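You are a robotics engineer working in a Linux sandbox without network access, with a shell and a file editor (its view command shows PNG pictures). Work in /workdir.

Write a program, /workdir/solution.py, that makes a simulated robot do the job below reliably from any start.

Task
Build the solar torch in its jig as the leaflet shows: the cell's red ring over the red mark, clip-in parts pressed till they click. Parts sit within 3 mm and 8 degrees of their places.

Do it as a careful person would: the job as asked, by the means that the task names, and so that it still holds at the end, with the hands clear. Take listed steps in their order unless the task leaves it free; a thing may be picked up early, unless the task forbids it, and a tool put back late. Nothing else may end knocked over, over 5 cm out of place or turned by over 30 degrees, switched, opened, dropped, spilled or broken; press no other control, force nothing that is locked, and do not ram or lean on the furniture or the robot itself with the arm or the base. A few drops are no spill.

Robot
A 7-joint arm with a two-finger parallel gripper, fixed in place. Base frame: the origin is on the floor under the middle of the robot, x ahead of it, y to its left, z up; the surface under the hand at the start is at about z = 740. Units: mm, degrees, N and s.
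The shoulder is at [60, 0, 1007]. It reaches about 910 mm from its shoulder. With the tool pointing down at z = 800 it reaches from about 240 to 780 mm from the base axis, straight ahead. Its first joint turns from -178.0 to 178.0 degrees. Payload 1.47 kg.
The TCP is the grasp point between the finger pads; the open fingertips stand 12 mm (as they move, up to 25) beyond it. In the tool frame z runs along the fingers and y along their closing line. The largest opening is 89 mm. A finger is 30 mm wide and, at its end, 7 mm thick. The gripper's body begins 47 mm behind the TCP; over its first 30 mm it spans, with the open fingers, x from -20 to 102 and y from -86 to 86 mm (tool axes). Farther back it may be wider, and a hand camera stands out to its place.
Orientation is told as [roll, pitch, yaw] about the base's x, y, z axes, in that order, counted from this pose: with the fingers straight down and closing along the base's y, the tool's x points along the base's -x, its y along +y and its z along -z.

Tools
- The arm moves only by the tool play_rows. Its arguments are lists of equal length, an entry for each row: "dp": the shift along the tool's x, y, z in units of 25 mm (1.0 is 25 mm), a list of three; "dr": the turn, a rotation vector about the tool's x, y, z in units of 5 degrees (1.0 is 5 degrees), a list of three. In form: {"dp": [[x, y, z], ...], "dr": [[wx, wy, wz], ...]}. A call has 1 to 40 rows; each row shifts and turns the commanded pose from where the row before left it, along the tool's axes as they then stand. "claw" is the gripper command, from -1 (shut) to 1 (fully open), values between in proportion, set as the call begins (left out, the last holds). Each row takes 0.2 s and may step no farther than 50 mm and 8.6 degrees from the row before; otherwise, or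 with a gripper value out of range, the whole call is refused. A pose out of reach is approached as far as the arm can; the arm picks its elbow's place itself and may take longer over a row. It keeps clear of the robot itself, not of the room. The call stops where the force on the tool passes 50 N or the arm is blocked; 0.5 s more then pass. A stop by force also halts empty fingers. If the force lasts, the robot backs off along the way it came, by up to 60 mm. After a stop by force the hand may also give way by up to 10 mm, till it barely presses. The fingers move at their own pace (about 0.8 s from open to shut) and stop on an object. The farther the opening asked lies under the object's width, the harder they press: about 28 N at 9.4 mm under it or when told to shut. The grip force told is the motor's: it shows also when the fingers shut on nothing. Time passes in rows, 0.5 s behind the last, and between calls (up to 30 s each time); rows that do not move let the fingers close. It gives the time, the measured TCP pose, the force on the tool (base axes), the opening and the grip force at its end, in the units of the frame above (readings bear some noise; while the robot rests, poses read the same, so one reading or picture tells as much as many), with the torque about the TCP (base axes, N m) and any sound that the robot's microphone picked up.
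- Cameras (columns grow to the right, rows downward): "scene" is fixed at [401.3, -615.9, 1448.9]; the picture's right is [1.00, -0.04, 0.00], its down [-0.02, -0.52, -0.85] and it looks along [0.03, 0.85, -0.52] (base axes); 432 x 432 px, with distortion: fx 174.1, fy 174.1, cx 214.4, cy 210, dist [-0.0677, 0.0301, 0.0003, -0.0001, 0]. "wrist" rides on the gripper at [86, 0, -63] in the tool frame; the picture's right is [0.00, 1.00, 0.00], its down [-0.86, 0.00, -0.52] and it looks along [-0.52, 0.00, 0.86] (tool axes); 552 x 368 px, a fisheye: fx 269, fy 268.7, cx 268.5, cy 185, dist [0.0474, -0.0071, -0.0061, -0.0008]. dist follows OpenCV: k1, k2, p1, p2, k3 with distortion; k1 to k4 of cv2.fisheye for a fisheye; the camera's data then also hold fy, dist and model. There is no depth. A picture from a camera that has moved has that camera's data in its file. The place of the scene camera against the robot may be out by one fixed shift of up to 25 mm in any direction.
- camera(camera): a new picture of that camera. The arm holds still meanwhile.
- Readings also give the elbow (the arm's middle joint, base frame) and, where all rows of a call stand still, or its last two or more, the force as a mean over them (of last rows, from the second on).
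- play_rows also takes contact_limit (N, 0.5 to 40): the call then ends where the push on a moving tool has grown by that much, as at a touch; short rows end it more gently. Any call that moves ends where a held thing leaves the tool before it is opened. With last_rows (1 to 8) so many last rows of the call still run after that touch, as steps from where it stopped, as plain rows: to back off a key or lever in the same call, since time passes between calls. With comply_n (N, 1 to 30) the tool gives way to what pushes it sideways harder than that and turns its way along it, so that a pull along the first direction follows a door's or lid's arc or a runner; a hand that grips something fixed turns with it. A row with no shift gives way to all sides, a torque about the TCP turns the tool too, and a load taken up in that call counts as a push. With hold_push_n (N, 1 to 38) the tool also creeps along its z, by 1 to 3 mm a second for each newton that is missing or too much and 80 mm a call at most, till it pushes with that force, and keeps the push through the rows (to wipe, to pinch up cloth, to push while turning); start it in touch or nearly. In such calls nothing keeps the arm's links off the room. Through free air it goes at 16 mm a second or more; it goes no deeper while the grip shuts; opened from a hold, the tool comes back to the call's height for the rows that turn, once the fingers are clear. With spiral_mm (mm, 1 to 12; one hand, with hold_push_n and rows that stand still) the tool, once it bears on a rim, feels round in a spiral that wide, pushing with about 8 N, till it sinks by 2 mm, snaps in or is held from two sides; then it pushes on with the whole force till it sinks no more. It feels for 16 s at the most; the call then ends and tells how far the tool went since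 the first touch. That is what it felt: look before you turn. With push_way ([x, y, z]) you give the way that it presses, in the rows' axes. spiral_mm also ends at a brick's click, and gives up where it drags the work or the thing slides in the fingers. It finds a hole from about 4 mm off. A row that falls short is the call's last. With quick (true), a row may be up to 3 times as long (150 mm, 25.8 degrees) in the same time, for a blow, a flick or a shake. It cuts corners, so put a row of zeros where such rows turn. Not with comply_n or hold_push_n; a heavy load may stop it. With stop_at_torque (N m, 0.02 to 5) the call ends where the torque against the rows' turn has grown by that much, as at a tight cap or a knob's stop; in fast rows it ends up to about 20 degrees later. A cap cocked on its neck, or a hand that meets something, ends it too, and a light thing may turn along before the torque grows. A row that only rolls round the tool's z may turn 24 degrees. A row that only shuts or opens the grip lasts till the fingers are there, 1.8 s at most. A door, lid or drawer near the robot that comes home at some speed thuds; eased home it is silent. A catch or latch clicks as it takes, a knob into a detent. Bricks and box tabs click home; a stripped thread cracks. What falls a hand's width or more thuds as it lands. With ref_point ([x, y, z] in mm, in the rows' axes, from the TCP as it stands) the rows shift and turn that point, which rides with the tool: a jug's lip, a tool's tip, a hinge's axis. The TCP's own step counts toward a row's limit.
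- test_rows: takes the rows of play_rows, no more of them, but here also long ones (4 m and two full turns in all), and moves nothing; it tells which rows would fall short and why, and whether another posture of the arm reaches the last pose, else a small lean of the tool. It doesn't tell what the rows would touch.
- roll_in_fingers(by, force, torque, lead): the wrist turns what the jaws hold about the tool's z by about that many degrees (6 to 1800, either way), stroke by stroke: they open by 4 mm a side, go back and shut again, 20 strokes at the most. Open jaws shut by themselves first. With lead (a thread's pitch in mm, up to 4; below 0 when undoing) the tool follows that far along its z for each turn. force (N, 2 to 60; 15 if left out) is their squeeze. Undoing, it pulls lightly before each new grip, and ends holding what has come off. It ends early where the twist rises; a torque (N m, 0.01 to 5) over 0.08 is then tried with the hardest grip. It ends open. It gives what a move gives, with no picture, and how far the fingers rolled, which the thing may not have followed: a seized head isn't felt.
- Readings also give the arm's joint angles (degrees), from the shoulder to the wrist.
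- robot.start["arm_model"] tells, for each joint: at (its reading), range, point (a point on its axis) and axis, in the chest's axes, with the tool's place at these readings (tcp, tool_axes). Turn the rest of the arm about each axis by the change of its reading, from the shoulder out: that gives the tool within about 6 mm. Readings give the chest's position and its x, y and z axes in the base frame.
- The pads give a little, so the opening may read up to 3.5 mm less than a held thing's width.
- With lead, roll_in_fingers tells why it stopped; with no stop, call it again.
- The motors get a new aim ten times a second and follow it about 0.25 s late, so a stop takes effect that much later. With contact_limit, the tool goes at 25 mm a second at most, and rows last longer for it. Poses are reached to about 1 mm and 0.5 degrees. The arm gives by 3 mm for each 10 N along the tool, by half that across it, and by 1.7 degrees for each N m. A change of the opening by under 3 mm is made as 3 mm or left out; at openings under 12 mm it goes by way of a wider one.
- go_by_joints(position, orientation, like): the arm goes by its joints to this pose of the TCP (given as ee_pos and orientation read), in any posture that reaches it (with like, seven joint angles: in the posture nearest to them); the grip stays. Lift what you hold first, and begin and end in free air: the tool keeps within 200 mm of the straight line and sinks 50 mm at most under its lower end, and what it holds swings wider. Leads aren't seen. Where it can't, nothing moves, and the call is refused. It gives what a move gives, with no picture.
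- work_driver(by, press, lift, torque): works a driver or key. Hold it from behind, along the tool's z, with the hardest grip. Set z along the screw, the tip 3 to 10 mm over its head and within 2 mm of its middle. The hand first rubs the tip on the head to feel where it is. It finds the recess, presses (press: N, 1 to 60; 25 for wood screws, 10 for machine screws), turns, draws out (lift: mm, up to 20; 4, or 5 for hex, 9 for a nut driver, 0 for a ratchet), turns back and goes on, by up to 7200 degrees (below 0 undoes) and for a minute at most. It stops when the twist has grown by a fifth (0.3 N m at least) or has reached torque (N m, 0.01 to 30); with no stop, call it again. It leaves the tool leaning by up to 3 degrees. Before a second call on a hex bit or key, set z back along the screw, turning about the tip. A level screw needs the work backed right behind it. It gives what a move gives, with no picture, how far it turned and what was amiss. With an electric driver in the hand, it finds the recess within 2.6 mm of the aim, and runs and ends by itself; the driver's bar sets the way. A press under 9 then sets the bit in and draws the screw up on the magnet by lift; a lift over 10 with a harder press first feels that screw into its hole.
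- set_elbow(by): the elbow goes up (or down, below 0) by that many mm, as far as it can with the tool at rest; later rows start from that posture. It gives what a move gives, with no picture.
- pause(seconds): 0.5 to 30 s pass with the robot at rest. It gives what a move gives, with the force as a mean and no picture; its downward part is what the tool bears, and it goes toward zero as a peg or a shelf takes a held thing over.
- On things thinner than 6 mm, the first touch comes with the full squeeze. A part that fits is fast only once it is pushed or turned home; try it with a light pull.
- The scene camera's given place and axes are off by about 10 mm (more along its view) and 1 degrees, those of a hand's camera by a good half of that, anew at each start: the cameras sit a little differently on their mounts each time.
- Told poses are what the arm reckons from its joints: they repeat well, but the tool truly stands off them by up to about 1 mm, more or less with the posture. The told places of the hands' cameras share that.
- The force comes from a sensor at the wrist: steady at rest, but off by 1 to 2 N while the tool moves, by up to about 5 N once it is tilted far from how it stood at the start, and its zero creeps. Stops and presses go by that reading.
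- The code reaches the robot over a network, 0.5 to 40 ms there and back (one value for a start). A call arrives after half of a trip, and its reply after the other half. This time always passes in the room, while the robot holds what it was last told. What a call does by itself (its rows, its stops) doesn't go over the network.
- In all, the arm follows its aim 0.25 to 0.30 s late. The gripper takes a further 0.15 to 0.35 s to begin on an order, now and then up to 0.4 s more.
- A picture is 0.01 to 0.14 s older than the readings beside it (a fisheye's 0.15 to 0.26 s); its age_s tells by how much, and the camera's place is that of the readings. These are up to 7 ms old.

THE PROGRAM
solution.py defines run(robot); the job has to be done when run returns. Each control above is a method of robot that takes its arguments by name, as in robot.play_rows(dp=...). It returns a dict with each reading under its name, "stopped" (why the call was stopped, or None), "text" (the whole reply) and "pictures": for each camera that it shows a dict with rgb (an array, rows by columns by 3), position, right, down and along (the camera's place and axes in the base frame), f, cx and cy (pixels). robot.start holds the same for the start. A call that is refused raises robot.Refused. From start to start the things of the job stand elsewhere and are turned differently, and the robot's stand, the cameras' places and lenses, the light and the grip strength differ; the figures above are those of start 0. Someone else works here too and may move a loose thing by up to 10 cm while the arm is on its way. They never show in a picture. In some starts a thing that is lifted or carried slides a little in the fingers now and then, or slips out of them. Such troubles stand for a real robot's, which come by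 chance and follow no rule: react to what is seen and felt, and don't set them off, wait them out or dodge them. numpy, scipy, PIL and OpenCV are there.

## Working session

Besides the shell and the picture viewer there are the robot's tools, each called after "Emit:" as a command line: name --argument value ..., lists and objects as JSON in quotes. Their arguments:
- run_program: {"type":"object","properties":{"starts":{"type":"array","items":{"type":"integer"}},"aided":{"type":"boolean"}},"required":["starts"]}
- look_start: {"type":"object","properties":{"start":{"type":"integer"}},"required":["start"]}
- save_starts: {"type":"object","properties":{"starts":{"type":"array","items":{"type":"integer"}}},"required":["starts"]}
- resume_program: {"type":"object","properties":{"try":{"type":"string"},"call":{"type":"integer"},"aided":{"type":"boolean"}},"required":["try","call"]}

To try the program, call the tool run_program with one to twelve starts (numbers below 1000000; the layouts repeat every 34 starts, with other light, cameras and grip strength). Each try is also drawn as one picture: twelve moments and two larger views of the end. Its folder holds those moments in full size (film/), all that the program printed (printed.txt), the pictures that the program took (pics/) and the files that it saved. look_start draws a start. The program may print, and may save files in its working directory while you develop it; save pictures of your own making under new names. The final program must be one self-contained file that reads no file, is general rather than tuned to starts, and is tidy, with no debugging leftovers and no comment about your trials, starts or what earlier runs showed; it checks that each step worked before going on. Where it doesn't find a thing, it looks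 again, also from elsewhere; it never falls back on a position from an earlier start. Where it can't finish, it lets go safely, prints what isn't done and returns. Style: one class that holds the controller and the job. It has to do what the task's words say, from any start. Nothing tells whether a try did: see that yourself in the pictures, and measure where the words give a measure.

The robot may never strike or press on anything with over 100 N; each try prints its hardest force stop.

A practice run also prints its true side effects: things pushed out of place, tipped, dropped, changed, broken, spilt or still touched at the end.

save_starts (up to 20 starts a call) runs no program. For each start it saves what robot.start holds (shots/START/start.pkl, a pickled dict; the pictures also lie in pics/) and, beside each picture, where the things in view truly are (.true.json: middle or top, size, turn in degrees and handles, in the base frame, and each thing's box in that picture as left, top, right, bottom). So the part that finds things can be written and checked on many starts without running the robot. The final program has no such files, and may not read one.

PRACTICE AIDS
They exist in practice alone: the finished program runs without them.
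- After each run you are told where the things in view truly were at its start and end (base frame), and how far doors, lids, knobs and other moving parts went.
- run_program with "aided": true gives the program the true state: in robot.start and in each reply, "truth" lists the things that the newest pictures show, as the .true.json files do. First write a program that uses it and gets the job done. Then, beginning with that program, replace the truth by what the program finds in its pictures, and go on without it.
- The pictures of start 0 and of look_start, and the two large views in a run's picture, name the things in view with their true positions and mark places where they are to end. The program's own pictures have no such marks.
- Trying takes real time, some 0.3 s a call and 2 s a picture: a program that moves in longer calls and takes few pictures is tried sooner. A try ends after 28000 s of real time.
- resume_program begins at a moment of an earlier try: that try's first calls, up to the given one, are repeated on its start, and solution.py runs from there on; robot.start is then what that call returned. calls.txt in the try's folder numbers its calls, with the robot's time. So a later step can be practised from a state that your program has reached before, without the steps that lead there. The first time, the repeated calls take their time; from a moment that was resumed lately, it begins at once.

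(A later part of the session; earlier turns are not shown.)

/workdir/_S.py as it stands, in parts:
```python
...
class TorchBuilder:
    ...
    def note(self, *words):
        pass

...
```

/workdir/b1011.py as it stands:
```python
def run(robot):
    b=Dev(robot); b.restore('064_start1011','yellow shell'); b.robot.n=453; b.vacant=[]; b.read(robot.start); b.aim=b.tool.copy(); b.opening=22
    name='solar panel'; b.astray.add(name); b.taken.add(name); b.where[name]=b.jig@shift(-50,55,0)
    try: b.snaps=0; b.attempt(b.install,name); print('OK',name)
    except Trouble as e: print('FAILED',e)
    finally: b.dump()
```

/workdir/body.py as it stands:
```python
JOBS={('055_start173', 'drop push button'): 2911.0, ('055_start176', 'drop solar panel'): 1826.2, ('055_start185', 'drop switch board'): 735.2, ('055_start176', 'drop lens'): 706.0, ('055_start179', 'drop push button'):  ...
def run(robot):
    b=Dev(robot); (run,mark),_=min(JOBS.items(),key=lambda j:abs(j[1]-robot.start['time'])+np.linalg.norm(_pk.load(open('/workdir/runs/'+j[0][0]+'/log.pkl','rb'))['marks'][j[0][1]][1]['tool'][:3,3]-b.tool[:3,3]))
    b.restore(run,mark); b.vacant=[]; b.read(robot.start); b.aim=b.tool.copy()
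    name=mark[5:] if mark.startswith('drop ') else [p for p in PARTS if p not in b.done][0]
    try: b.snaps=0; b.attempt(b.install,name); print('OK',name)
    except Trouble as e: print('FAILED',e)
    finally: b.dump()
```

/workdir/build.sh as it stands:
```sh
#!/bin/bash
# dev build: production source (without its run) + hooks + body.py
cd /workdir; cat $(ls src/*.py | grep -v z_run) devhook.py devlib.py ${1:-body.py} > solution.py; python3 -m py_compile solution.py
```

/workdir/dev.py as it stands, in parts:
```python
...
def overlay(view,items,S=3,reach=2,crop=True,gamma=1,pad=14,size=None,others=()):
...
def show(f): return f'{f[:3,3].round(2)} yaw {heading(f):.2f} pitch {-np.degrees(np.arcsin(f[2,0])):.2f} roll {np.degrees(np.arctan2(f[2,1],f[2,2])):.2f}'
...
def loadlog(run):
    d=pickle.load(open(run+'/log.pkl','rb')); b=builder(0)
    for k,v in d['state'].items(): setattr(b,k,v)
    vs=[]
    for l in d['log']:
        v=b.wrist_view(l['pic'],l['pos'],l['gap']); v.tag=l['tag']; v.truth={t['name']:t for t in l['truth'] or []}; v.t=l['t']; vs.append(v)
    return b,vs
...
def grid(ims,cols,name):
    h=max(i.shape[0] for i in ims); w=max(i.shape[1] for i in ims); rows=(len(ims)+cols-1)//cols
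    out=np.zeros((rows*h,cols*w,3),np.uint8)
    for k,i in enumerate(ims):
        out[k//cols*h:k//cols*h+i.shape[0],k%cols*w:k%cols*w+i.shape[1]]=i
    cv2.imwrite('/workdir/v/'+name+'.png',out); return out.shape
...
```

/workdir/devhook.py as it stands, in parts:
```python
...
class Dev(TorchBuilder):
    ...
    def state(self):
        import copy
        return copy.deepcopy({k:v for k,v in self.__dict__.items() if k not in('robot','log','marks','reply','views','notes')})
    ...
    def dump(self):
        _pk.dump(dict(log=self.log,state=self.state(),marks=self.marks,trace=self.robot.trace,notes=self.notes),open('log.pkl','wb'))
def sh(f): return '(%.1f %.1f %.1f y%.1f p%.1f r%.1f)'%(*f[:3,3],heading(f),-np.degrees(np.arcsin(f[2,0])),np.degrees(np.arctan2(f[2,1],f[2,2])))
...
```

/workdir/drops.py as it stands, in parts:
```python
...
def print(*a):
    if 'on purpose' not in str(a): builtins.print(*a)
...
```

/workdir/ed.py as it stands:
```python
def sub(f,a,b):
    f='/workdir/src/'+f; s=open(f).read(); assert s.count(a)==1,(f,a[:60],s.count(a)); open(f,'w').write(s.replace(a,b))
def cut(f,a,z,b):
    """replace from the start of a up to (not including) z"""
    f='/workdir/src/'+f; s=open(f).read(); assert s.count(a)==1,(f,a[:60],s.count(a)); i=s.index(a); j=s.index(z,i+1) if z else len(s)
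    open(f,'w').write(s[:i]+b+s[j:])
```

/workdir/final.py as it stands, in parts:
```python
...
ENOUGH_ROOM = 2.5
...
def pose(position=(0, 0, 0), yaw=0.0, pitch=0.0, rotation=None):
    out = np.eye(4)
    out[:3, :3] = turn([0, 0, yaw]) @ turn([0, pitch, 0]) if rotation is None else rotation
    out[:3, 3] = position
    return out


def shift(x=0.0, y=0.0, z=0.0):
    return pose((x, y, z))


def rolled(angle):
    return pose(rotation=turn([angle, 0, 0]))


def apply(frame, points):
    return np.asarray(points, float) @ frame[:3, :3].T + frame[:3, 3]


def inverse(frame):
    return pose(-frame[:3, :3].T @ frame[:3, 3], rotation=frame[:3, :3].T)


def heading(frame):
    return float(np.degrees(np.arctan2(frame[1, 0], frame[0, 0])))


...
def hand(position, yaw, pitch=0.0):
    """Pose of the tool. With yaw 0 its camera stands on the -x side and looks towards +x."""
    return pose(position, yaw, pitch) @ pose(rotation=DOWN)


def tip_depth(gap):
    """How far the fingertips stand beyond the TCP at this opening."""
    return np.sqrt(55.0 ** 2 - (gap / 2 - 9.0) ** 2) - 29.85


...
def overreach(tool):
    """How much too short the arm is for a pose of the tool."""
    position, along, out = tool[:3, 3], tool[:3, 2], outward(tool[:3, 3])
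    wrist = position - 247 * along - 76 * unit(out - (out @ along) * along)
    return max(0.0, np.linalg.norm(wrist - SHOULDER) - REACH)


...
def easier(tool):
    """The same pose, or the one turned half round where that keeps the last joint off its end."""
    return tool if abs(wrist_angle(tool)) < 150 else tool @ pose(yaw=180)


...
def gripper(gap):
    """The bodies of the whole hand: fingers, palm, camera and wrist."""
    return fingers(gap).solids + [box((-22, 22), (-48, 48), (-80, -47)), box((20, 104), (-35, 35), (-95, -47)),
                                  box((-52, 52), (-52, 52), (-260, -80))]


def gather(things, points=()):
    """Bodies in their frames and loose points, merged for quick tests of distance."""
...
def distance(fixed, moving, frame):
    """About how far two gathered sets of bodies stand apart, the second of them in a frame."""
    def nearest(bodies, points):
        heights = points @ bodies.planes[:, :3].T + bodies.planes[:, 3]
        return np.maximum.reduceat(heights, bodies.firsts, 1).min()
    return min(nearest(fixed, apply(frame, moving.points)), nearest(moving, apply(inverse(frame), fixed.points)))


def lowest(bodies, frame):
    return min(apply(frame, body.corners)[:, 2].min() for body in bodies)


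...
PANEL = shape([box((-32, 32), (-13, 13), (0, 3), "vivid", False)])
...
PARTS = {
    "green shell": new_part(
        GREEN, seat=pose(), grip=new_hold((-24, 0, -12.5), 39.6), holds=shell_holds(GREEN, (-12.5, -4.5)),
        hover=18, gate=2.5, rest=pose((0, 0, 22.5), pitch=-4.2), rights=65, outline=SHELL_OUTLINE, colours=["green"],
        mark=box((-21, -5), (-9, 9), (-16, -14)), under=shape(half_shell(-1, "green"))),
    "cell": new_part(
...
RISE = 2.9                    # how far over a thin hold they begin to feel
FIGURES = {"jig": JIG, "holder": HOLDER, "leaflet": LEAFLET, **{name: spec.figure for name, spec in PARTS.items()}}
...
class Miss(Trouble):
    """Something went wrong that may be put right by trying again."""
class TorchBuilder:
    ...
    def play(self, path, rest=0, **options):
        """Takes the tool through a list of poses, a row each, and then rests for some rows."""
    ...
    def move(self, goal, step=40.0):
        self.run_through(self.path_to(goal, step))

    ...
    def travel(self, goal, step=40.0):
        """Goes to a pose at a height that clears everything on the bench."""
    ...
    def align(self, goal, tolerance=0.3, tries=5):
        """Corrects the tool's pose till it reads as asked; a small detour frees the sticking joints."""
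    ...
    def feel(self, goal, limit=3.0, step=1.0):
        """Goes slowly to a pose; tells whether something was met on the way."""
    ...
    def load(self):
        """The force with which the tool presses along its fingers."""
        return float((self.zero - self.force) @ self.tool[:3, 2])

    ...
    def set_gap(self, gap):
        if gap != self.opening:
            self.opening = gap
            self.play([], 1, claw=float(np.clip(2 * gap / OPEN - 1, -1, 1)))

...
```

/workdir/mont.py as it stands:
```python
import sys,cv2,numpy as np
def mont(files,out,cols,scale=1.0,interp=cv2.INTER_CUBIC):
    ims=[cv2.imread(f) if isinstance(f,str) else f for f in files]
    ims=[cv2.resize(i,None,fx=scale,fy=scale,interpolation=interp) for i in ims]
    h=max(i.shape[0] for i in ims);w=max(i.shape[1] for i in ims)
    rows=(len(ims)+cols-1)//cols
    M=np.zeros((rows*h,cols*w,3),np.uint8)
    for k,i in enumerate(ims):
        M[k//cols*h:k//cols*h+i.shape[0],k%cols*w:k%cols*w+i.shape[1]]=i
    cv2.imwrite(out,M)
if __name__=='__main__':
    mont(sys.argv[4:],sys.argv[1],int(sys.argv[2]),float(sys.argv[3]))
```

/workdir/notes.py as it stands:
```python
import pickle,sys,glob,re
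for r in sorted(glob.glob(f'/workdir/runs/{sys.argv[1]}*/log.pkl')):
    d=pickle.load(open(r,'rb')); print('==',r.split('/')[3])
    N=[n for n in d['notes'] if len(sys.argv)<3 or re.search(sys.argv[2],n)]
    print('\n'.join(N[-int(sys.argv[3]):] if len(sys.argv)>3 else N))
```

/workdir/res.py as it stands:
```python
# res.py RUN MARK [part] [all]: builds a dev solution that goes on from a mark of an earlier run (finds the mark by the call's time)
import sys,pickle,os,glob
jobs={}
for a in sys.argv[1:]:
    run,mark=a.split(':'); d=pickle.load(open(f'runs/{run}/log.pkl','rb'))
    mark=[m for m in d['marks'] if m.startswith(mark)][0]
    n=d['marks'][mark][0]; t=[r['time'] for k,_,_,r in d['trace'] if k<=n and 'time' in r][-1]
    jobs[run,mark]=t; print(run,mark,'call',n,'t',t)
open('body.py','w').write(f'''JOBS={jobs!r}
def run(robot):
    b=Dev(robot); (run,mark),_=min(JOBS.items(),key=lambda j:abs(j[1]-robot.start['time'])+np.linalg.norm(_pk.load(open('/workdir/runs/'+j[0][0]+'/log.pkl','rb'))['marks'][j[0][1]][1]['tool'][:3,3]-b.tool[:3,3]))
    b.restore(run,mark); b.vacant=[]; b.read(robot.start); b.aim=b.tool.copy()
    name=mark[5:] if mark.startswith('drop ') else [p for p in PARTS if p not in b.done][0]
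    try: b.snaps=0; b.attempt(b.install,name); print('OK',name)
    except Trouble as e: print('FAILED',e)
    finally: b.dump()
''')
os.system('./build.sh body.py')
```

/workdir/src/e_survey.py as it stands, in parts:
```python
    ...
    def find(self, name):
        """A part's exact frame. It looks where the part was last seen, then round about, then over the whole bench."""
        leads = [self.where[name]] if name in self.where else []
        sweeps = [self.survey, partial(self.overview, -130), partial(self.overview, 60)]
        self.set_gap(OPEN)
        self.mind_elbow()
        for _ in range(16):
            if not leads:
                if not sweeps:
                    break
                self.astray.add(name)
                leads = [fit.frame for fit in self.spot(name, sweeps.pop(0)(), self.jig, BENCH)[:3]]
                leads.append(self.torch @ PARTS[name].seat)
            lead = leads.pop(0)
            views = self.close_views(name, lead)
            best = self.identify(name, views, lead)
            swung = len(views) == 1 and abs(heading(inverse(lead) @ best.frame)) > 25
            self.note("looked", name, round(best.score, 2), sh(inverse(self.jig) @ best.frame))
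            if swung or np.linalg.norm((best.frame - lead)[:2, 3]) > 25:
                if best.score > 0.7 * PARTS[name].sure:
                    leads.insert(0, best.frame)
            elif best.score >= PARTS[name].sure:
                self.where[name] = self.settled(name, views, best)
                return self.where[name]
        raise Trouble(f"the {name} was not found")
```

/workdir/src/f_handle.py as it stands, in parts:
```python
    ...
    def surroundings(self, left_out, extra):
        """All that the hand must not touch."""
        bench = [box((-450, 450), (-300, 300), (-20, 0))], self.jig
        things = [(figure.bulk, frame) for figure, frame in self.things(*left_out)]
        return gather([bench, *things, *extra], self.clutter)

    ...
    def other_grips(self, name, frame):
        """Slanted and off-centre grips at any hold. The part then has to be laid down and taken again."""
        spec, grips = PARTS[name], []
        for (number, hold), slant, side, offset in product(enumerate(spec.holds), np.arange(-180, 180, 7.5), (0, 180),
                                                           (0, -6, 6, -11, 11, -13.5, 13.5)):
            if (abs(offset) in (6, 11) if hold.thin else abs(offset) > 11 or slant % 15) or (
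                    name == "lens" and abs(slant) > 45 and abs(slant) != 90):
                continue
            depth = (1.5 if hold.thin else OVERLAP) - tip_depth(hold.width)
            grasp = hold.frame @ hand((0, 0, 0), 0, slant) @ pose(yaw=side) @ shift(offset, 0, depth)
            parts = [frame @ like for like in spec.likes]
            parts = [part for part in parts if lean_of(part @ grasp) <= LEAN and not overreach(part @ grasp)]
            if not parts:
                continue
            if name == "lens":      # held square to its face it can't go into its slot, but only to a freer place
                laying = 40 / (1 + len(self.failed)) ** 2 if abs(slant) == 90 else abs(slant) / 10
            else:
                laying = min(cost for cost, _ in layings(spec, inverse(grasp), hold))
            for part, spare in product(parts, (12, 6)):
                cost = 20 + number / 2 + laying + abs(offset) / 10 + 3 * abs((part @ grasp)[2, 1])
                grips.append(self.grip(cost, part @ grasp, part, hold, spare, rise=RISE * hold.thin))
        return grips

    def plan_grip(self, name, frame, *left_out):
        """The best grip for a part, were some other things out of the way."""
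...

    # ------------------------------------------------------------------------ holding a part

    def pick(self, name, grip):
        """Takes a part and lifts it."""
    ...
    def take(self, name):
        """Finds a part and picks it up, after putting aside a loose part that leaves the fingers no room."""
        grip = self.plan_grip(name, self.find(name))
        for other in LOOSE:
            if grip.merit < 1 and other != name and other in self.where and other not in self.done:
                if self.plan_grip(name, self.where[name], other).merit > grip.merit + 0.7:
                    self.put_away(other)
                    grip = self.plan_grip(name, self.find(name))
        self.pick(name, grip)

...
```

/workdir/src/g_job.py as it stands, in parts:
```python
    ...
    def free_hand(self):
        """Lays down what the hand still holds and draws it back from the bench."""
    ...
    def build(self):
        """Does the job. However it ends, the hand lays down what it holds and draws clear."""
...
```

```bash
cd /workdir && python3 notes.py 065 | cut -c1-140 | grep -v "!!" | head -32; cat tr.py | head -20
```

```text
== 065_start1011
460 looked solar panel 0.85 (-49.2 55.9 -0.3 y178.9 p0.6 r-1.6)
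466 looked solar panel 0.82 (-49.1 56.0 -0.1 y178.8 p0.4 r-0.4)
468 grip solar panel -0.9 23.6 False 64 76 (0.0 -8.2 25.9 y90.0 p15.0 r-180.0) 15
472 last look (-0.0 -0.8 0.0 y-0.1 p-0.0 r0.0) 0.55
491 looked solar panel 0.38 (-49.0 54.1 -2.4 y-0.3 p-1.3 r11.9)
503 looked solar panel 0.83 (-49.0 55.8 -0.2 y178.9 p0.5 r0.6)
509 looked solar panel 0.84 (-49.0 55.9 -0.3 y179.0 p0.8 r-0.3)
515 grip solar panel -0.9 38.6 False 64 76 (0.0 -8.2 25.9 y90.0 p15.0 r-180.0) 15
519 last look (-0.2 -0.7 0.0 y-0.4 p-0.0 r0.0) 0.53
538 looked solar panel 0.85 (-49.2 55.9 -0.4 y-1.1 p-0.7 r-2.7)
544 looked solar panel 0.85 (-49.1 55.9 -0.4 y-1.0 p-0.3 r-1.9)
550 grip solar panel -0.9 53.6 False 64 76 (0.0 -8.2 25.9 y90.0 p15.0 r-180.0) 15
554 last look (-0.2 -0.3 0.0 y-0.6 p-0.0 r0.0) 0.5
573 looked solar panel 0.86 (-49.2 55.9 -0.5 y-1.1 p-0.3 r-0.5)
579 looked solar panel 0.87 (-49.1 56.0 -0.5 y-1.1 p-0.5 r-2.2)
585 grip solar panel -0.9 68.6 False 64 76 (-0.0 -8.2 25.9 y90.0 p15.0 r-180.0) 15
589 last look (0.3 -0.4 0.0 y-0.4 p-0.0 r0.0) 0.52
606 looked solar panel 0.87 (-49.2 55.8 -0.6 y178.9 p1.2 r-2.8)
612 looked solar panel 0.84 (-49.3 55.9 -0.3 y-1.1 p-1.0 r1.2)
620 grip solar panel -0.9 83.6 False 64 76 (0.0 -8.2 25.9 y90.0 p15.0 r-180.0) 15
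624 last look (0.1 -0.7 0.0 y-0.6 p-0.0 r0.0) 0.51
641 looked solar panel 0.85 (-49.0 55.9 -0.4 y-1.0 p-0.6 r1.1)
647 looked solar panel 0.86 (-49.0 55.9 -0.4 y-1.1 p-0.4 r1.0)
655 grip solar panel -0.9 98.6 False 64 76 (0.0 -8.2 25.9 y90.0 p15.0 r-180.0) 15
659 last look (-0.2 -0.7 0.0 y-0.1 p-0.0 r0.0) 0.53
675 looked solar panel 0.84 (-49.0 55.9 -0.3 y-1.1 p-0.6 r-1.7)
681 looked solar panel 0.88 (-49.2 55.9 -0.6 y178.9 p0.4 r0.6)
689 grip solar panel -0.9 113.6 False 64 76 (0.0 -8.2 25.9 y90.0 p15.0 r-180.0) 15
693 last look (-0.1 -1.0 0.0 y0.4 p-0.0 r0.0) 0.54
711 looked solar panel 0.84 (-49.2 55.9 -0.2 y-1.2 p-0.6 r4.6)
717 looked solar panel 0.8 (-49.1 55.8 -0.3 y-1.1 p0.0 r1.9)
import pickle,sys
d=pickle.load(open(f'/workdir/runs/{sys.argv[1]}/log.pkl','rb'))
a,b=(int(sys.argv[2]),int(sys.argv[3])) if len(sys.argv)>3 else (d['trace'][-int(sys.argv[2])][0],9999)
for n,k,kw,r in d['trace']:
    if a<=n<=b and 'ee_pos' in r: print(n,k[:4],{a:round(b,2) if isinstance(b,float) else b for a,b in kw.items()},r['ee_pos'],r['orientation'],r.get('mean force',r['force']),r['finger_gap'],r['finger_force'],(r['stopped'] or '')[:70],r.get('heard') or '')
print([(i,l['n'],l['tag'].split('/')[0]) for i,l in enumerate(d['log']) if a-30<=l['n']<=b])
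```

```bash
cd /workdir && python3 tr.py 065_start1011 472 485 | cut -c1-200 | head -14; python3 notes.py 065 'grip solar' | cut -c1-140 | tail -6; cat > t42.py <<'EOF'
from dev import *
b,vs=loadlog('runs/065_start1011')
print(show(inverse(b.jig)@b.where['holder']))
ims=[]
for v in vs[3:7]:
    v.pose=v.tool@b.mount
    ims.append(overlay(v,[(PANEL,b.where['solar panel'])],S=4,gamma=.7,pad=30,size=(450,450)))
grid(ims,4,'a')
EOF
python3 t42.py
```

```text
473 play {'contact_limit': 3.0} [656.7, 226.3, 771.5] [0.1, -14.9, 178.8] [0.1, -0.16, -0.08] 75.8 0.1  
474 play {} [656.3, 226.8, 772.2] [-0.3, -15.2, 178.4] [0.25, -0.18, 0.03] 75.8 0.2  
475 play {} [656.3, 225.9, 771.5] [0.0, -14.8, 178.4] [0.24, -0.12, -0.1] 75.8 0.1  
476 play {} [656.4, 226.4, 771.4] [0.4, -15.1, 178.3] [0.22, -0.16, -0.13] 75.8 0.1  
477 play {'contact_limit': 3.0} [654.5, 226.8, 766.4] [-0.4, -15.0, 179.0] [0.31, -0.13, -0.03] 75.8 0.1  
478 play {'contact_limit': 3.0} [654.6, 226.6, 763.6] [-0.2, -14.9, 178.7] [0.1, -0.2, 0.8] 75.8 0.3 stopped in row 8: the force on the tool changed by as much as was aske 
479 play {} [654.7, 226.7, 763.7] [-0.3, -14.9, 178.7] [0.1, -0.29, 0.55] 75.8 0.2  
480 play {} [654.7, 226.5, 766.9] [-0.3, -14.9, 178.7] [0.1, -0.12, -0.1] 75.8 0.1  
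481 play {'claw': 0.35} [655.2, 226.5, 767.9] [-0.2, -14.9, 178.7] [0.28, -0.4, 0.8] 59.9 0.4  
482 play {} [655.2, 226.5, 767.8] [-0.2, -14.9, 178.7] [0.07, -0.27, 2.3] 59.9 0.5  
483 play {'claw': 0.71} [655.2, 226.3, 766.7] [-0.2, -14.9, 178.7] [0.31, 0.0, 0.68] 75.8 0.0  
484 play {} [678.2, 225.5, 853.9] [-0.9, -13.1, 178.8] [0.27, -0.14, 0.11] 75.8 0.1  
485 play {'claw': 1.0} [678.2, 225.5, 853.9] [-0.9, -13.1, 178.8] [0.36, -0.08, -0.18] 88.8 0.1  
[(0, 456, 'view_of'), (1, 458, 'view_of'), (2, 460, 'view_of'), (3, 462, 'view_of'), (4, 464, 'view_of'), (5, 466, 'view_of'), (6, 472, 'pick')]
689 grip solar panel -0.9 113.6 False 64 76 (0.0 -8.2 25.9 y90.0 p15.0 r-180.0) 15
723 grip solar panel -0.9 128.6 False 64 76 (0.0 -8.2 25.9 y90.0 p15.0 r-180.0) 15
756 grip solar panel -0.9 143.6 False 64 76 (0.0 -8.2 25.9 y90.0 p15.0 r-180.0) 15
787 grip solar panel -6.6 31.8 False 64 76 (0.0 15.8 21.1 y-90.0 p-7.5 r180.0) 8
803 grip solar panel -6.6 32.7 False 64 76 (0.0 15.8 21.1 y-90.0 p-7.5 r180.0) 8
819 grip solar panel -6.6 31.2 False 64 76 (0.0 15.8 21.1 y-90.0 p-7.5 r180.0) 8
[ -0.98 113.09   0.  ] yaw -1.03 pitch -0.00 roll 0.00
```

View /workdir/v/a.png

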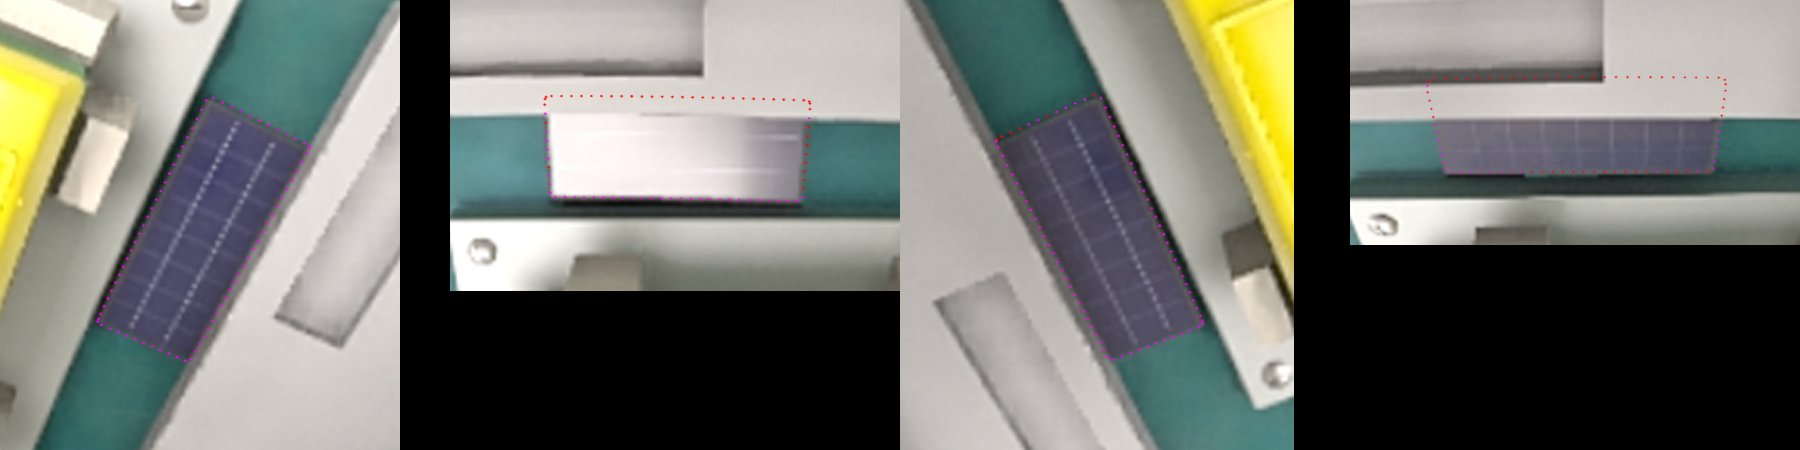

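```bash
cd /workdir && PYTHONPATH=. python3 - <<'EOF'
from ed import *
sub('f_handle.py','''    # ------------------------------------------------------------------------ holding a part
''','''    def pushes(self, name):
        """Pushes with shut fingers along a plate that get a part past its end: merit, first and last pose of each."""
        frame, bodies = self.where[name], FIGURES[name].bulk
        world, part, shut = self.surroundings((name,), []), gather([(bodies, pose())]), gather([(gripper(0), pose())])
        for plate, yaw in product(("jig", "holder"), (0, 180)):
            way = pose((*frame[:2, 3], lowest(bodies, frame)), heading(self.where[plate]) + yaw)
            back = apply(inverse(way) @ frame, part.points)[:, 0].min()
            length = 135 - back - (frame - self.where[plate])[:3, 3] @ way[:3, 0]
            moves = [shift(*way[:3, 0] * share) for share in np.linspace(0, length, 12)]
            rooms = [distance(world, part, shift(z=3) @ move @ frame) for move in moves]
            if length < 20 or way[2, 3] > self.table + 17 or min(rooms) < min(0, rooms[0]) - 1.5:
                continue
            for lean, aside in product((0, -8, 8, -16, 16), (0, -2, 2, -4, 4)):
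                first = easier(way @ shift(back - 19, aside, RISE + 1) @ rolled(lean) @ hand((0, 0, tip_depth(0)), 0))
                room = min(ENOUGH_ROOM, *(distance(world, shut, move @ first) for move in moves))
                if room > 0.5 and not overreach(moves[-1] @ first):
                    yield room - length / 200 - abs(aside) / 20 - abs(lean) / 80, first, moves[-1] @ first

    def push_free(self, name):
        """Pushes a part out of a narrow place, if there is a way; tells whether it did."""
        merit, first, last = max(self.pushes(name), key=lambda push: push[0], default=(None,) * 3)
        if merit is None:
            return False
        self.note("push", name, round(merit, 1), sh(inverse(self.jig) @ first), sh(inverse(self.jig) @ last))
        self.set_gap(0)
        self.travel(shift(z=20) @ first)
        self.align(shift(z=20) @ first)
        self.feel(shift(z=-2 * RISE) @ first, 2)
        start = shift(z=0.8) @ self.tool
        self.move(start)
        self.feel(shift(z=start[2, 3] - last[2, 3]) @ last, 6, 4)
        self.where[name] = shift(*(self.tool - start)[:2, 3]) @ self.where[name]
        self.failed.clear()
        self.move(shift(z=20) @ self.tool, 5)
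        return True

    # ------------------------------------------------------------------------ holding a part
''')
sub('f_handle.py','''        """Finds a part and picks it up, after putting aside a loose part that leaves the fingers no room."""''',
'''        """Finds a part and picks it up. If the fingers lack room, it first moves a loose neighbour or the part."""''')
sub('f_handle.py','''                    grip = self.plan_grip(name, self.find(name))
        self.pick(name, grip)
''','''                    grip = self.plan_grip(name, self.find(name))
        if name in self.astray and (grip.room < 0 or len(self.failed) > 2) and self.push_free(name):
            grip = self.plan_grip(name, self.find(name))
        self.pick(name, grip)
''')
EOF
cat > t43.py <<'EOF'
from dev import *
import time
b,vs=loadlog('runs/065_start1011')
t=time.time()
P=sorted(b.pushes('solar panel'),key=lambda p:-p[0]); print(time.time()-t,len(P))
for m,f,l in P[:5]: print(round(m,2),show(inverse(b.jig)@f),(inverse(b.jig)@l)[:3,3])
EOF
python3 t43.py
```

```text
6.097572326660156 5
1.6 [ 2.13 54.38 28.07] yaw -1.03 pitch -0.00 roll 172.00 [-118.01   56.54   28.07]
0.94 [ 2.38 55.3  28.07] yaw 0.00 pitch -0.00 roll 172.00 [-116.     55.3    28.07]
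0.33 [ 2.17 56.38 28.07] yaw -1.03 pitch -0.00 roll 172.00 [-117.98   58.54   28.07]
-0.13 [-99.85  58.22  28.07] yaw 178.97 pitch -0.00 roll -172.00 [113.99  54.38  28.07]
-0.73 [-99.89  56.22  28.07] yaw 178.97 pitch -0.00 roll -172.00 [113.95  52.38  28.07]
```

```bash
cd /workdir && ./build.sh b1011.py
```

```text
(no output)
```

Emit:
resume_program --try "063_start1011" --call 453 --aided true

```text
start 1011: the program ran to its end; ended at 1060 s after 79 calls; force stops 0; side effects: none; picture: runs/066_start1011/film.png
truly, at the start (base frame, mm): green torch shell middle [620.0, 406.0, 751.0], turned -5.0 degrees; switch board middle [741.0, 183.0, 769.0], turned -91.0 degrees; reflector cup middle [589.0, 209.0, 761.0], turned 22.0 degrees; torch lens middle [731.0, 74.0, 766.0], turned -91.0 degrees; torch cell middle [697.0, 254.0, 758.0], turned 89.0 degrees; yellow torch shell middle [692.0, -25.0, 753.0], turned -21.0 degrees; narrow solar panel middle [744.0, 253.0, 764.0], turned -91.0 degrees; push button middle [790.0, 148.0, 745.0], turned 5.0 degrees; torch parts holder middle [720.0, 178.0, 759.0], turned -91.0 degrees; blue terminal block middle [602.0, -129.0, 755.0], turned -90.0 degrees; relay middle [657.0, -129.0, 761.0], turned -90.0 degrees; yellow fuse middle [602.0, -179.0, 755.0], turned -90.0 degrees; capacitor middle [712.0, -129.0, 765.0], turned -90.0 degrees; grey terminal block middle [657.0, -179.0, 755.0], turned -90.0 degrees; component holder middle [657.0, -179.0, 746.0], turned -90.0 degrees
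truly, at the end (base frame, mm): green torch shell middle [607.0, 177.0, 768.0], turned -90.0 degrees; yellow torch shell middle [607.0, 177.0, 793.0], turned -90.0 degrees; narrow solar panel middle [606.0, 214.0, 799.0], turned -90.0 degrees; push button middle [790.0, 148.0, 745.0], turned 5.0 degrees; torch parts holder middle [720.0, 178.0, 759.0], turned -91.0 degrees; torch leaflet middle [933.0, 157.0, 873.0], turned -90.0 degrees; blue terminal block middle [602.0, -129.0, 755.0], turned -90.0 degrees; mirror disc middle [572.0, 486.0, 748.0], turned -90.0 degrees; relay middle [657.0, -129.0, 761.0], turned -90.0 degrees; light bar middle [667.0, 505.0, 769.0], turned -90.0 degrees; thumb bolt middle [773.0, 502.0, 814.0], turned -90.0 degrees; grey terminal block middle [657.0, -179.0, 755.0], turned -90.0 degrees; component holder middle [657.0, -179.0, 746.0], turned -90.0 degrees; light bar middle [667.0, 547.0, 769.0], turned -90.0 degrees; lantern globe middle [572.0, 568.0, 777.0], turned -90.0 degrees; light bar holder middle [667.0, 568.0, 749.0], turned -90.0 degrees
OK solar panel
```

```bash
cd /workdir && python3 notes.py 066 | cut -c1-130 | head -12; python3 - <<'EOF'
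import glob,pickle,re,os,numpy as np
seen={}
for r in sorted(glob.glob('runs/05[1-6]_start*/log.pkl')+glob.glob('runs/049_start*/log.pkl')+glob.glob('runs/050_start*/log.pkl')):
    seen[int(re.search(r'start(\d+)',r).group(1))%34]=r
out=[]
for s,r in seen.items():
    st=pickle.load(open(r,'rb'))['state']; h=np.linalg.inv(st['jig'])@st['where']['holder']
    out.append((round(h[1,3]-84.6),s,round(h[0,3]),round(np.degrees(np.arctan2(h[1,0],h[0,0])))))
print(sorted(out))
EOF
cat > drops2.py <<'EOF'
class Dropper(Dev):
    """dev only: lets go of each small part once over the channel between jig and holder"""
    def __init__(self,robot):
        super().__init__(robot); self.dropped={'green shell','yellow shell'}; self.rng=np.random.default_rng(int(abs(robot.start['pictures']['scene']['position'][0])*1000)%99991+SEED)
    def insert(self,name):
        if name in self.dropped: return super().insert(name)
        self.dropped.add(name); held=self.holding
        x=self.rng.uniform(-80,80); H=inverse(self.jig)@self.where['holder']
        edge=H[1,3]-45+(x-H[0,3])*H[1,0]
        goal=self.jig@pose((x,(39.6+edge)/2+self.rng.uniform(-5,5),self.rng.uniform(85,100)),self.rng.uniform(-15,15))@inverse(held.frame)
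        self.travel(goal,25); self.set_gap(held.width+16); self.play([],2)
        self.note('DROP',name,sh(inverse(self.jig)@self.tool))
        self.free_hand(); self.marks['drop '+name]=(self.robot.n,self.state())
        raise Miss('dropped on purpose')
    def attempt(self,step,*a):
        try: return super().attempt(step,*a)
        except Trouble as e:
            if not a or not isinstance(a[0],str) or a[0] in('green shell','yellow shell'): raise
            print('GIVEUP',a[0],e); self.note('GIVEUP',a[0],e); self.done.append(a[0]); self.where.pop(a[0],None); self.free_hand()
SEED=1
import builtins
def print(*a):
    if 'on purpose' not in str(a): builtins.print(*[str(x)[:70] for x in a])
def run(robot):
    b=Dropper(robot)
    try: b.build()
    finally: b.dump()
EOF
./build.sh drops2.py
```

```text
== 066_start1011
460 looked solar panel 0.84 (-49.3 55.9 -0.3 y178.9 p0.3 r-1.4)
466 looked solar panel 0.43 (-48.9 54.1 -1.6 y179.6 p1.0 r-13.8)
478 looked solar panel 0.86 (-49.0 55.8 -0.3 y-1.1 p-0.3 r2.5)
480 push solar panel 1.6 (2.1 54.3 28.1 y-1.0 p-0.0 r172.0) (-118.2 56.4 28.1 y-1.0 p-0.0 r172.0)
495 looked solar panel 0.9 (-165.1 58.7 -0.3 y178.1 p-0.3 r-1.0)
495 grip solar panel 2.5 0.3 True 26 38 (0.0 0.0 27.6 y-0.0 p-0.0 r180.0) 0
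499 last look (0.3 0.3 0.0 y-0.2 p-0.0 r0.0) 0.91
509 held solar panel 0.2 0.0 0.97
513 lowered 0 0 (-0.0 0.3 1.3 y-0.1 p0.0 r0.0) 18.8 None
528 top solar panel 0.7 -0.2 1
532 torch (0.1 -0.2 40.0 y0.4 p-0.0 r0.0) 0.42
[(23, 3, 13, -1), (29, 9, 3, 6), (29, 25, 0, -1), (31, 21, 7, -5), (31, 27, 11, 4), (34, 8, -4, -4), (35, 18, 9, 3), (39, 5, 11, -2), (39, 10, 3, -1), (40, 19, 6, 0), (44, 22, 0, 2), (55, 1, -1, 0), (55, 7, 0, 0), (55, 12, 0, 0), (55, 13, 3, -4), (55, 24, 10, -11), (55, 30, 0, 0), (55, 32, -1, 0), (55, 33, -1, 0), (56, 0, 11, -6), (56, 29, -1, 0), (57, 20, 52, -1), (58, 4, -2, 1), (62, 6, -4, -3), (62, 14, 16, -6), (63, 17, 21, -1), (67, 23, 12, 9), (69, 2, -1, -2), (70, 11, 25, 4), (71, 28, -3, -3), (74, 31, 49, 7), (82, 15, 6, 1), (82, 16, 34, -4), (83, 26, 63, 1)]
```

Emit:
run_program --starts '[207,213,225,222]' --aided true

```text
start 207: the program ran to its end; ended at 1920 s after 817 calls; force stops 0; side effects: none; picture: runs/067_start207/film.png
truly, at the start (base frame, mm): green torch shell middle [384.0, -478.0, 751.0], turned -86.0 degrees; switch board middle [169.0, -634.0, 769.0], turned 178.0 degrees; reflector cup middle [194.0, -448.0, 753.0], turned 4.0 degrees; torch lens middle [60.0, -622.0, 766.0], turned 178.0 degrees; torch cell middle [240.0, -591.0, 758.0], turned -2.0 degrees; yellow torch shell middle [-30.0, -625.0, 753.0], turned -75.0 degrees; narrow solar panel middle [238.0, -638.0, 764.0], turned 178.0 degrees; push button middle [109.0, -542.0, 753.0], turned -78.0 degrees; lantern globe middle [568.0, -472.0, 777.0], turned 180.0 degrees; mirror disc middle [486.0, -472.0, 748.0], turned -180.0 degrees; lamp core middle [643.0, -472.0, 759.0], turned -172.0 degrees; light bar middle [504.0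, -567.0, 769.0], turned -180.0 degrees; light bar middle [546.0, -567.0, 769.0], turned -180.0 degrees; light bar middle [588.0, -567.0, 769.0], turned -180.0 degrees; light bar holder middle [567.0, -567.0, 749.0], turned -180.0 degrees; light bar middle [630.0, -567.0, 769.0], turned -180.0 degrees
truly, at the end (base frame, mm): green torch shell middle [178.0, -508.0, 768.0], turned -180.0 degrees; yellow torch shell middle [178.0, -508.0, 793.0], turned -180.0 degrees; narrow solar panel middle [115.0, -551.0, 747.0], turned 180.0 degrees; push button middle [163.0, -508.0, 802.0], turned -128.0 degrees; torch parts holder middle [164.0, -614.0, 759.0], turned 178.0 degrees; torch leaflet middle [80.0, -824.0, 873.0], turned 180.0 degrees; mirror disc middle [486.0, -472.0, 748.0], turned -180.0 degrees; capacitor middle [-130.0, -612.0, 765.0], turned -180.0 degrees; light bar middle [504.0, -567.0, 769.0], turned -180.0 degrees; thumb bolt middle [501.0, -673.0, 814.0], turned -180.0 degrees; light bar middle [546.0, -567.0, 769.0], turned -180.0 degrees; component holder middle [-180.0, -557.0, 746.0], turned -180.0 degrees; lantern globe middle [568.0, -472.0, 777.0], turned 180.0 degrees; thumb bolt middle [553.0, -673.0, 814.0], turned -180.0 degrees; light bar holder middle [567.0, -567.0, 749.0], turned -180.0 degrees; light bar middle [588.0, -567.0, 769.0], turned -180.0 degrees
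Trying again: stopped in row 15: the held thing left the tool; the com
Trying again: stopped in row 7: the held thing left the tool; the comm
Trying again: stopped in row 4: the held thing left the tool; the comm
Trying again: stopped in row 6: the held thing left the tool; the comm
GIVEUP solar panel the solar panel was not found
Trying again: the fingers did not get hold of the push button.
The torch is built.

start 213: the program ran to its end; ended at 1715 s after 848 calls; force stops 0; side effects: none; picture: runs/067_start213/film.png
truly, at the start (base frame, mm): green torch shell middle [629.0, 264.0, 751.0], turned 5.0 degrees; switch board middle [689.0, 81.0, 769.0], turned -84.0 degrees; reflector cup middle [604.0, 28.0, 760.0], turned 180.0 degrees; torch lens middle [692.0, -28.0, 766.0], turned -84.0 degrees; torch cell middle [638.0, 146.0, 758.0], turned 96.0 degrees; yellow torch shell middle [544.0, -120.0, 753.0], turned -17.0 degrees; narrow solar panel middle [684.0, 151.0, 764.0], turned -84.0 degrees; push button middle [678.0, 325.0, 745.0], turned -50.0 degrees; torch parts holder middle [670.0, 74.0, 759.0], turned -84.0 degrees; blue terminal block middle [552.0, -229.0, 755.0], turned -90.0 degrees
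truly, at the end (base frame, mm): green torch shell middle [558.0, 78.0, 768.0], turned -90.0 degrees; yellow torch shell middle [558.0, 78.0, 793.0], turned -90.0 degrees; narrow solar panel middle [558.0, 115.0, 799.0], turned -90.0 degrees; push button middle [558.0, 64.0, 802.0], turned -119.0 degrees; torch parts holder middle [670.0, 74.0, 759.0], turned -84.0 degrees; torch leaflet middle [866.0, 69.0, 873.0], turned -93.0 degrees; relay middle [607.0, -230.0, 761.0], turned -90.0 degrees; mirror disc middle [522.0, 386.0, 748.0], turned -90.0 degrees; capacitor middle [662.0, -230.0, 765.0], turned -90.0 degrees; light bar middle [617.0, 404.0, 769.0], turned -90.0 degrees; thumb bolt middle [723.0, 401.0, 814.0], turned -90.0 degrees; light bar middle [617.0, 446.0, 769.0], turned -90.0 degrees; component holder middle [607.0, -280.0, 746.0], turned -90.0 degrees; lantern globe middle [522.0, 468.0, 777.0], turned -90.0 degrees; thumb bolt middle [723.0, 453.0, 814.0], turned -90.0 degrees; light bar holder middle [617.0, 467.0, 749.0], turned -90.0 degrees
The torch is built.

start 225: the program ran to its end; ended at 2242 s after 986 calls; force stops 0; side effects: none; picture: runs/067_start225/film.png
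truly, at the start (base frame, mm): green torch shell middle [393.0, -569.0, 751.0], turned -107.0 degrees; switch board middle [173.0, -643.0, 769.0], turned 175.0 degrees; reflector cup middle [51.0, -558.0, 753.0], turned 170.0 degrees; torch lens middle [65.0, -625.0, 766.0], turned 175.0 degrees; torch cell middle [247.0, -605.0, 758.0], turned -5.0 degrees; yellow torch shell middle [-37.0, -614.0, 753.0], turned -97.0 degrees; narrow solar panel middle [243.0, -651.0, 764.0], turned 175.0 degrees; push button middle [109.0, -641.0, 760.0], turned -115.0 degrees; blue terminal block middle [-129.0, -502.0, 755.0], turned 180.0 degrees; relay middle [-130.0, -557.0, 761.0], turned 180.0 degrees; yellow fuse middle [-179.0, -502.0, 755.0], turned 180.0 degrees; capacitor middle [-130.0, -612.0, 765.0], turned -180.0 degrees; grey terminal block middle [-179.0, -557.0, 755.0], turned 180.0 degrees; torch parts holder middle [170.0, -622.0, 759.0], turned 175.0 degrees; component holder middle [-180.0, -557.0, 746.0], turned -180.0 degrees; green terminal block middle [-230.0, -502.0, 755.0], turned 0.0 degrees
truly, at the end (base frame, mm): green torch shell middle [178.0, -508.0, 768.0], turned 180.0 degrees; yellow torch shell middle [178.0, -508.0, 793.0], turned 180.0 degrees; narrow solar panel middle [103.0, -558.0, 753.0], turned 170.0 degrees; push button middle [164.0, -508.0, 802.0], turned -76.0 degrees; torch parts holder middle [170.0, -623.0, 759.0], turned 175.0 degrees; torch leaflet middle [147.0, -825.0, 873.0], turned -177.0 degrees; blue terminal block middle [-129.0, -502.0, 755.0], turned 180.0 degrees; relay middle [-130.0, -557.0, 761.0], turned 180.0 degrees; mirror disc middle [486.0, -472.0, 748.0], turned -180.0 degrees; capacitor middle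 [-130.0, -612.0, 765.0], turned -180.0 degrees; light bar middle [504.0, -567.0, 769.0], turned -180.0 degrees; thumb bolt middle [501.0, -673.0, 814.0], turned -180.0 degrees; grey terminal block middle [-179.0, -557.0, 755.0], turned 180.0 degrees; light bar middle [546.0, -567.0, 769.0], turned -180.0 degrees; component holder middle [-180.0, -557.0, 746.0], turned -180.0 degrees; capacitor middle [-180.0, -612.0, 765.0], turned 0.0 degrees
Trying again: the cell is no longer where it was.
GIVEUP solar panel the solar panel was not found
Trying again: the push button is not home.
Trying again: the push button is not home.
The torch is built.

start 222: the program ran to its end; ended at 2556 s after 1118 calls; force stops 0; side effects: none; picture: runs/067_start222/film.png
truly, at the start (base frame, mm): green torch shell middle [534.0, 248.0, 751.0], turned -3.0 degrees; switch board middle [697.0, 74.0, 769.0], turned -87.0 degrees; reflector cup middle [567.0, 105.0, 761.0], turned -110.0 degrees; torch lens middle [693.0, -35.0, 766.0], turned -87.0 degrees; torch cell middle [649.0, 142.0, 758.0], turned 93.0 degrees; yellow torch shell middle [521.0, -119.0, 753.0], turned -17.0 degrees; narrow solar panel middle [696.0, 144.0, 764.0], turned -87.0 degrees; mirror disc middle [522.0, 386.0, 748.0], turned -90.0 degrees; lantern globe middle [522.0, 468.0, 777.0], turned -90.0 degrees; light bar middle [617.0, 405.0, 769.0], turned -90.0 degrees; thumb bolt middle [723.0, 402.0, 814.0], turned -90.0 degrees; light bar middle [617.0, 447.0, 769.0], turned -90.0 degrees; torch parts holder middle [677.0, 68.0, 759.0], turned -87.0 degrees
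truly, at the end (base frame, mm): green torch shell middle [557.0, 77.0, 768.0], turned -90.0 degrees; torch lens middle [742.0, 140.0, 741.0], turned 123.0 degrees; yellow torch shell middle [557.0, 77.0, 793.0], turned -89.0 degrees; narrow solar panel middle [556.0, 114.0, 799.0], turned -89.0 degrees; push button middle [557.0, 63.0, 802.0], turned -43.0 degrees; torch parts holder middle [676.0, 68.0, 759.0], turned -87.0 degrees; torch leaflet middle [868.0, 98.0, 873.0], turned -86.0 degrees; relay middle [607.0, -229.0, 761.0], turned -90.0 degrees; mirror disc middle [522.0, 386.0, 748.0], turned -90.0 degrees; capacitor middle [662.0, -229.0, 765.0], turned -90.0 degrees; light bar middle [617.0, 405.0, 769.0], turned -90.0 degrees; thumb bolt middle [723.0, 402.0, 814.0], turned -90.0 degrees; component holder middle [607.0, -279.0, 746.0], turned -90.0 degrees; capacitor middle [662.0, -279.0, 765.0], turned 90.0 degrees; light bar middle [617.0, 447.0, 769.0], turned -90.0 degrees; lantern globe middle [522.0, 468.0, 777.0], turned -90.0 degrees
Trying again: the fingers did not get hold of the lens.
Trying again: the fingers did not get hold of the lens.
Trying again: the fingers have no room at the lens.
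Trying again: the fingers have no room at the lens.
Trying again: the fingers did not get hold of the lens.
Trying again: the fingers have no room at the lens.
Trying again: the fingers have no room at the lens.
Trying again: the fingers have no room at the lens.
Trying again: the fingers have no room at the lens.
Trying again: the fingers have no room at the lens.
Trying again: the fingers have no room at the lens.
GIVEUP lens a step failed again and again
Trying again: the solar panel is no longer where it was.
Trying again: the fingers did not get hold of the push button.
Trying again: the fingers did not get hold of the push button.
Trying again: the fingers did not get hold of the push button.
The torch is built.
```

```bash
cd /workdir; for s in 207 225; do python3 notes.py 067_start$s 'solar' | cut -c1-110 | sed -n '/DROP/,$p' | head -14; done; python3 notes.py 067_start222 'lens' | grep -v "last look\|!!"| cut -c1-130 | sed -n '/DROP/,$p' | head -24; cat two.py
```

```text
577 DROP solar panel (67.7 47.1 119.6 y-11.7 p-0.2 r180.0)
584 looked solar panel 0.56 (62.8 43.4 5.5 y0.3 p-0.1 r-28.0)
596 looked solar panel 0.58 (62.8 43.4 5.8 y179.7 p-0.9 r28.8)
602 looked solar panel 0.29 (325.1 56.9 16.5 y-179.0 p0.5 r-88.7)
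608 looked solar panel 0.55 (62.8 47.2 10.6 y178.4 p0.4 r2.3)
614 looked solar panel 0.57 (62.9 43.3 5.4 y179.6 p-0.6 r28.8)
620 looked solar panel 0.65 (-16.5 41.1 49.7 y-180.0 p-2.6 r-122.2)
626 looked solar panel 0.59 (62.1 46.9 11.8 y178.4 p0.8 r-3.8)
632 looked solar panel 0.6 (-26.9 25.6 17.5 y179.9 p-1.2 r-96.1)
638 looked solar panel 0.51 (-24.4 31.4 20.8 y-178.9 p-3.4 r-85.0)
650 looked solar panel 0.56 (62.7 43.2 5.8 y-0.2 p-0.1 r-30.1)
656 looked solar panel 0.3 (327.8 54.5 17.2 y-1.0 p-2.5 r-87.2)
662 looked solar panel 0.39 (331.2 45.7 15.2 y1.5 p1.9 r-77.8)
668 looked solar panel 0.58 (-17.8 41.5 50.0 y179.4 p-2.1 r-120.7)
590 DROP solar panel (72.6 50.7 112.6 y5.5 p-0.2 r-179.9)
597 looked solar panel 0.51 (74.1 52.9 12.5 y169.7 p-0.4 r-90.0)
609 looked solar panel 0.31 (-45.7 18.6 5.2 y-179.0 p-0.4 r-2.1)
615 looked solar panel 0.38 (73.3 53.0 18.8 y-8.2 p18.4 r-73.6)
621 looked solar panel 0.48 (67.5 56.1 14.4 y-10.8 p4.0 r-67.7)
627 looked solar panel 0.59 (74.2 52.8 12.7 y169.6 p-0.0 r-90.0)
633 looked solar panel 0.45 (73.7 49.9 16.2 y-10.2 p4.1 r-88.8)
639 looked solar panel 0.52 (73.8 50.0 12.7 y-10.2 p-0.5 r-90.1)
651 looked solar panel 0.44 (74.4 51.0 15.7 y168.6 p8.7 r83.6)
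657 looked solar panel 0.23 (328.5 4.2 18.3 y2.5 p-3.2 r59.5)
663 looked solar panel 0.25 (328.5 -1.3 14.2 y-1.8 p7.0 r72.7)
669 looked solar panel 0.5 (74.3 52.7 12.8 y169.8 p-0.1 r-91.3)
675 looked solar panel 0.52 (74.5 53.2 12.8 y169.8 p-1.0 r-90.2)
687 looked solar panel 0.38 (71.8 53.5 19.6 y-9.9 p16.4 r-73.9)
371 DROP lens (-1.7 53.5 112.5 y-168.9 p0.1 r179.9)
378 looked lens 0.17 (57.2 141.0 20.2 y-127.5 p79.9 r0.0)
390 looked lens 0.97 (-62.0 184.9 2.0 y-101.1 p-89.1 r0.0)
396 looked lens 0.98 (-62.0 184.9 1.9 y70.3 p89.4 r0.0)
435 grip lens -2.2 27.4 False 46 58 (-27.9 0.0 5.9 y180.0 p45.0 r-180.0) 45
451 looked lens 0.98 (-61.9 184.9 2.1 y97.9 p88.7 r0.0)
457 looked lens 0.97 (-62.0 185.0 2.1 y125.6 p89.6 r0.0)
493 grip lens -1.6 44.4 False 46 52 (-27.9 0.0 5.9 y180.0 p45.0 r-180.0) 45
509 looked lens 0.99 (-62.0 185.0 1.9 y64.3 p87.6 r0.0)
515 looked lens 0.99 (-61.8 185.0 2.1 y84.5 p89.1 r0.0)
527 grip lens -3.5 26.9 False 46 58 (-26.9 0.0 9.1 y-180.0 p37.5 r-180.0) 52
533 looked lens 0.99 (-61.8 184.9 2.1 y92.0 p88.4 r0.0)
539 looked lens 0.98 (-62.0 185.1 2.2 y88.5 p89.1 r0.0)
551 grip lens -3.5 26.9 False 46 58 (-26.9 -0.0 9.1 y-180.0 p37.5 r-180.0) 52
557 looked lens 0.98 (-61.9 184.9 2.0 y-98.7 p-88.4 r0.0)
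563 looked lens 0.99 (-62.0 184.9 1.9 y52.9 p89.0 r0.0)
590 grip lens -2.0 57.4 False 46 58 (-27.9 0.0 5.9 y-180.0 p45.0 r180.0) 45
606 looked lens 0.99 (-61.9 185.0 2.0 y-103.6 p-89.8 r0.0)
612 looked lens 0.99 (-61.9 185.1 1.9 y104.3 p89.9 r0.0)
621 grip lens -3.3 26.9 False 46 58 (-26.9 -0.0 9.1 y180.0 p37.5 r180.0) 52
627 looked lens 0.99 (-61.9 185.0 1.7 y-70.6 p-89.1 r0.0)
633 looked lens 0.99 (-61.9 184.9 1.7 y58.3 p88.2 r0.0)
642 grip lens -3.3 26.9 False 46 58 (-26.9 -0.0 9.1 y180.0 p37.5 r-180.0) 52
648 looked lens 1.0 (-61.8 184.9 2.0 y108.5 p89.1 r0.0)
# two.py RUN:idx[,idx] ... [S] : full pictures side by side
import sys
from dev import *
ims=[]; S=1
for a in sys.argv[1:]:
    if ':' not in a: S=float(a); continue
    r,i=a.split(':'); d=pickle.load(open(f'runs/{r}/log.pkl','rb'))
    for k in i.split(','):
        l=[e for e in d['log'] if e['n']>=int(k)][0]
        im=(255*(np.asarray(l['pic']['rgb'])/255)**.75).astype(np.uint8)[...,::-1].copy(); im=cv2.resize(im[:,60:480],None,fx=S,fy=S,interpolation=cv2.INTER_CUBIC)
        cv2.putText(im,f'{r[9:]} {l["n"]}',(4,14),0,.5,(255,255,255),1,cv2.LINE_AA); ims.append(im)
print(grid(ims,min(len(ims),int(1300/420/S)),'a'))
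```

```bash
cd /workdir && PYTHONPATH=. python3 - <<'EOF'
from ed import *
sub('e_survey.py','''            swung = len(views) == 1 and abs(heading(inverse(lead) @ best.frame)) > 25
''','''            sure = PARTS[name].sure * (0.8, 0.88, 1, 1)[len(sweeps)]       # a half hidden part shows less well
            swung = len(views) == 1 and abs(heading(inverse(lead) @ best.frame)) > 25
''')
sub('e_survey.py','''                if best.score > 0.7 * PARTS[name].sure:
                    leads.insert(0, best.frame)
            elif best.score >= PARTS[name].sure:''','''                if best.score > 0.7 * PARTS[name].sure:
                    leads.insert(0, best.frame)
            elif best.score >= sure:''')
sub('e_survey.py','''        for _ in range(16):
            if not leads:''','''        for _ in range(22):
            if not leads:''')
sub('f_handle.py','''name == "lens" and abs(slant) > 45 and abs(slant) != 90):''','''name == "lens" and not (abs(slant) <= 45 or 60 < abs(slant) <= 90)):''')
sub('f_handle.py','''if abs(slant) == 90 else abs(slant) / 10''','''if abs(slant) > 45 else abs(slant) / 10''')
sub('f_handle.py','''# held square to its face it can't go''','''# held from its face it can't go''')
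EOF
python3 res.py "067_start207:drop solar" "067_start225:drop solar" "067_start222:drop lens"
```

```text
067_start207 drop solar panel call 577 t 1252.9
067_start225 drop solar panel call 590 t 1291.9
067_start222 drop lens call 371 t 872.6
```

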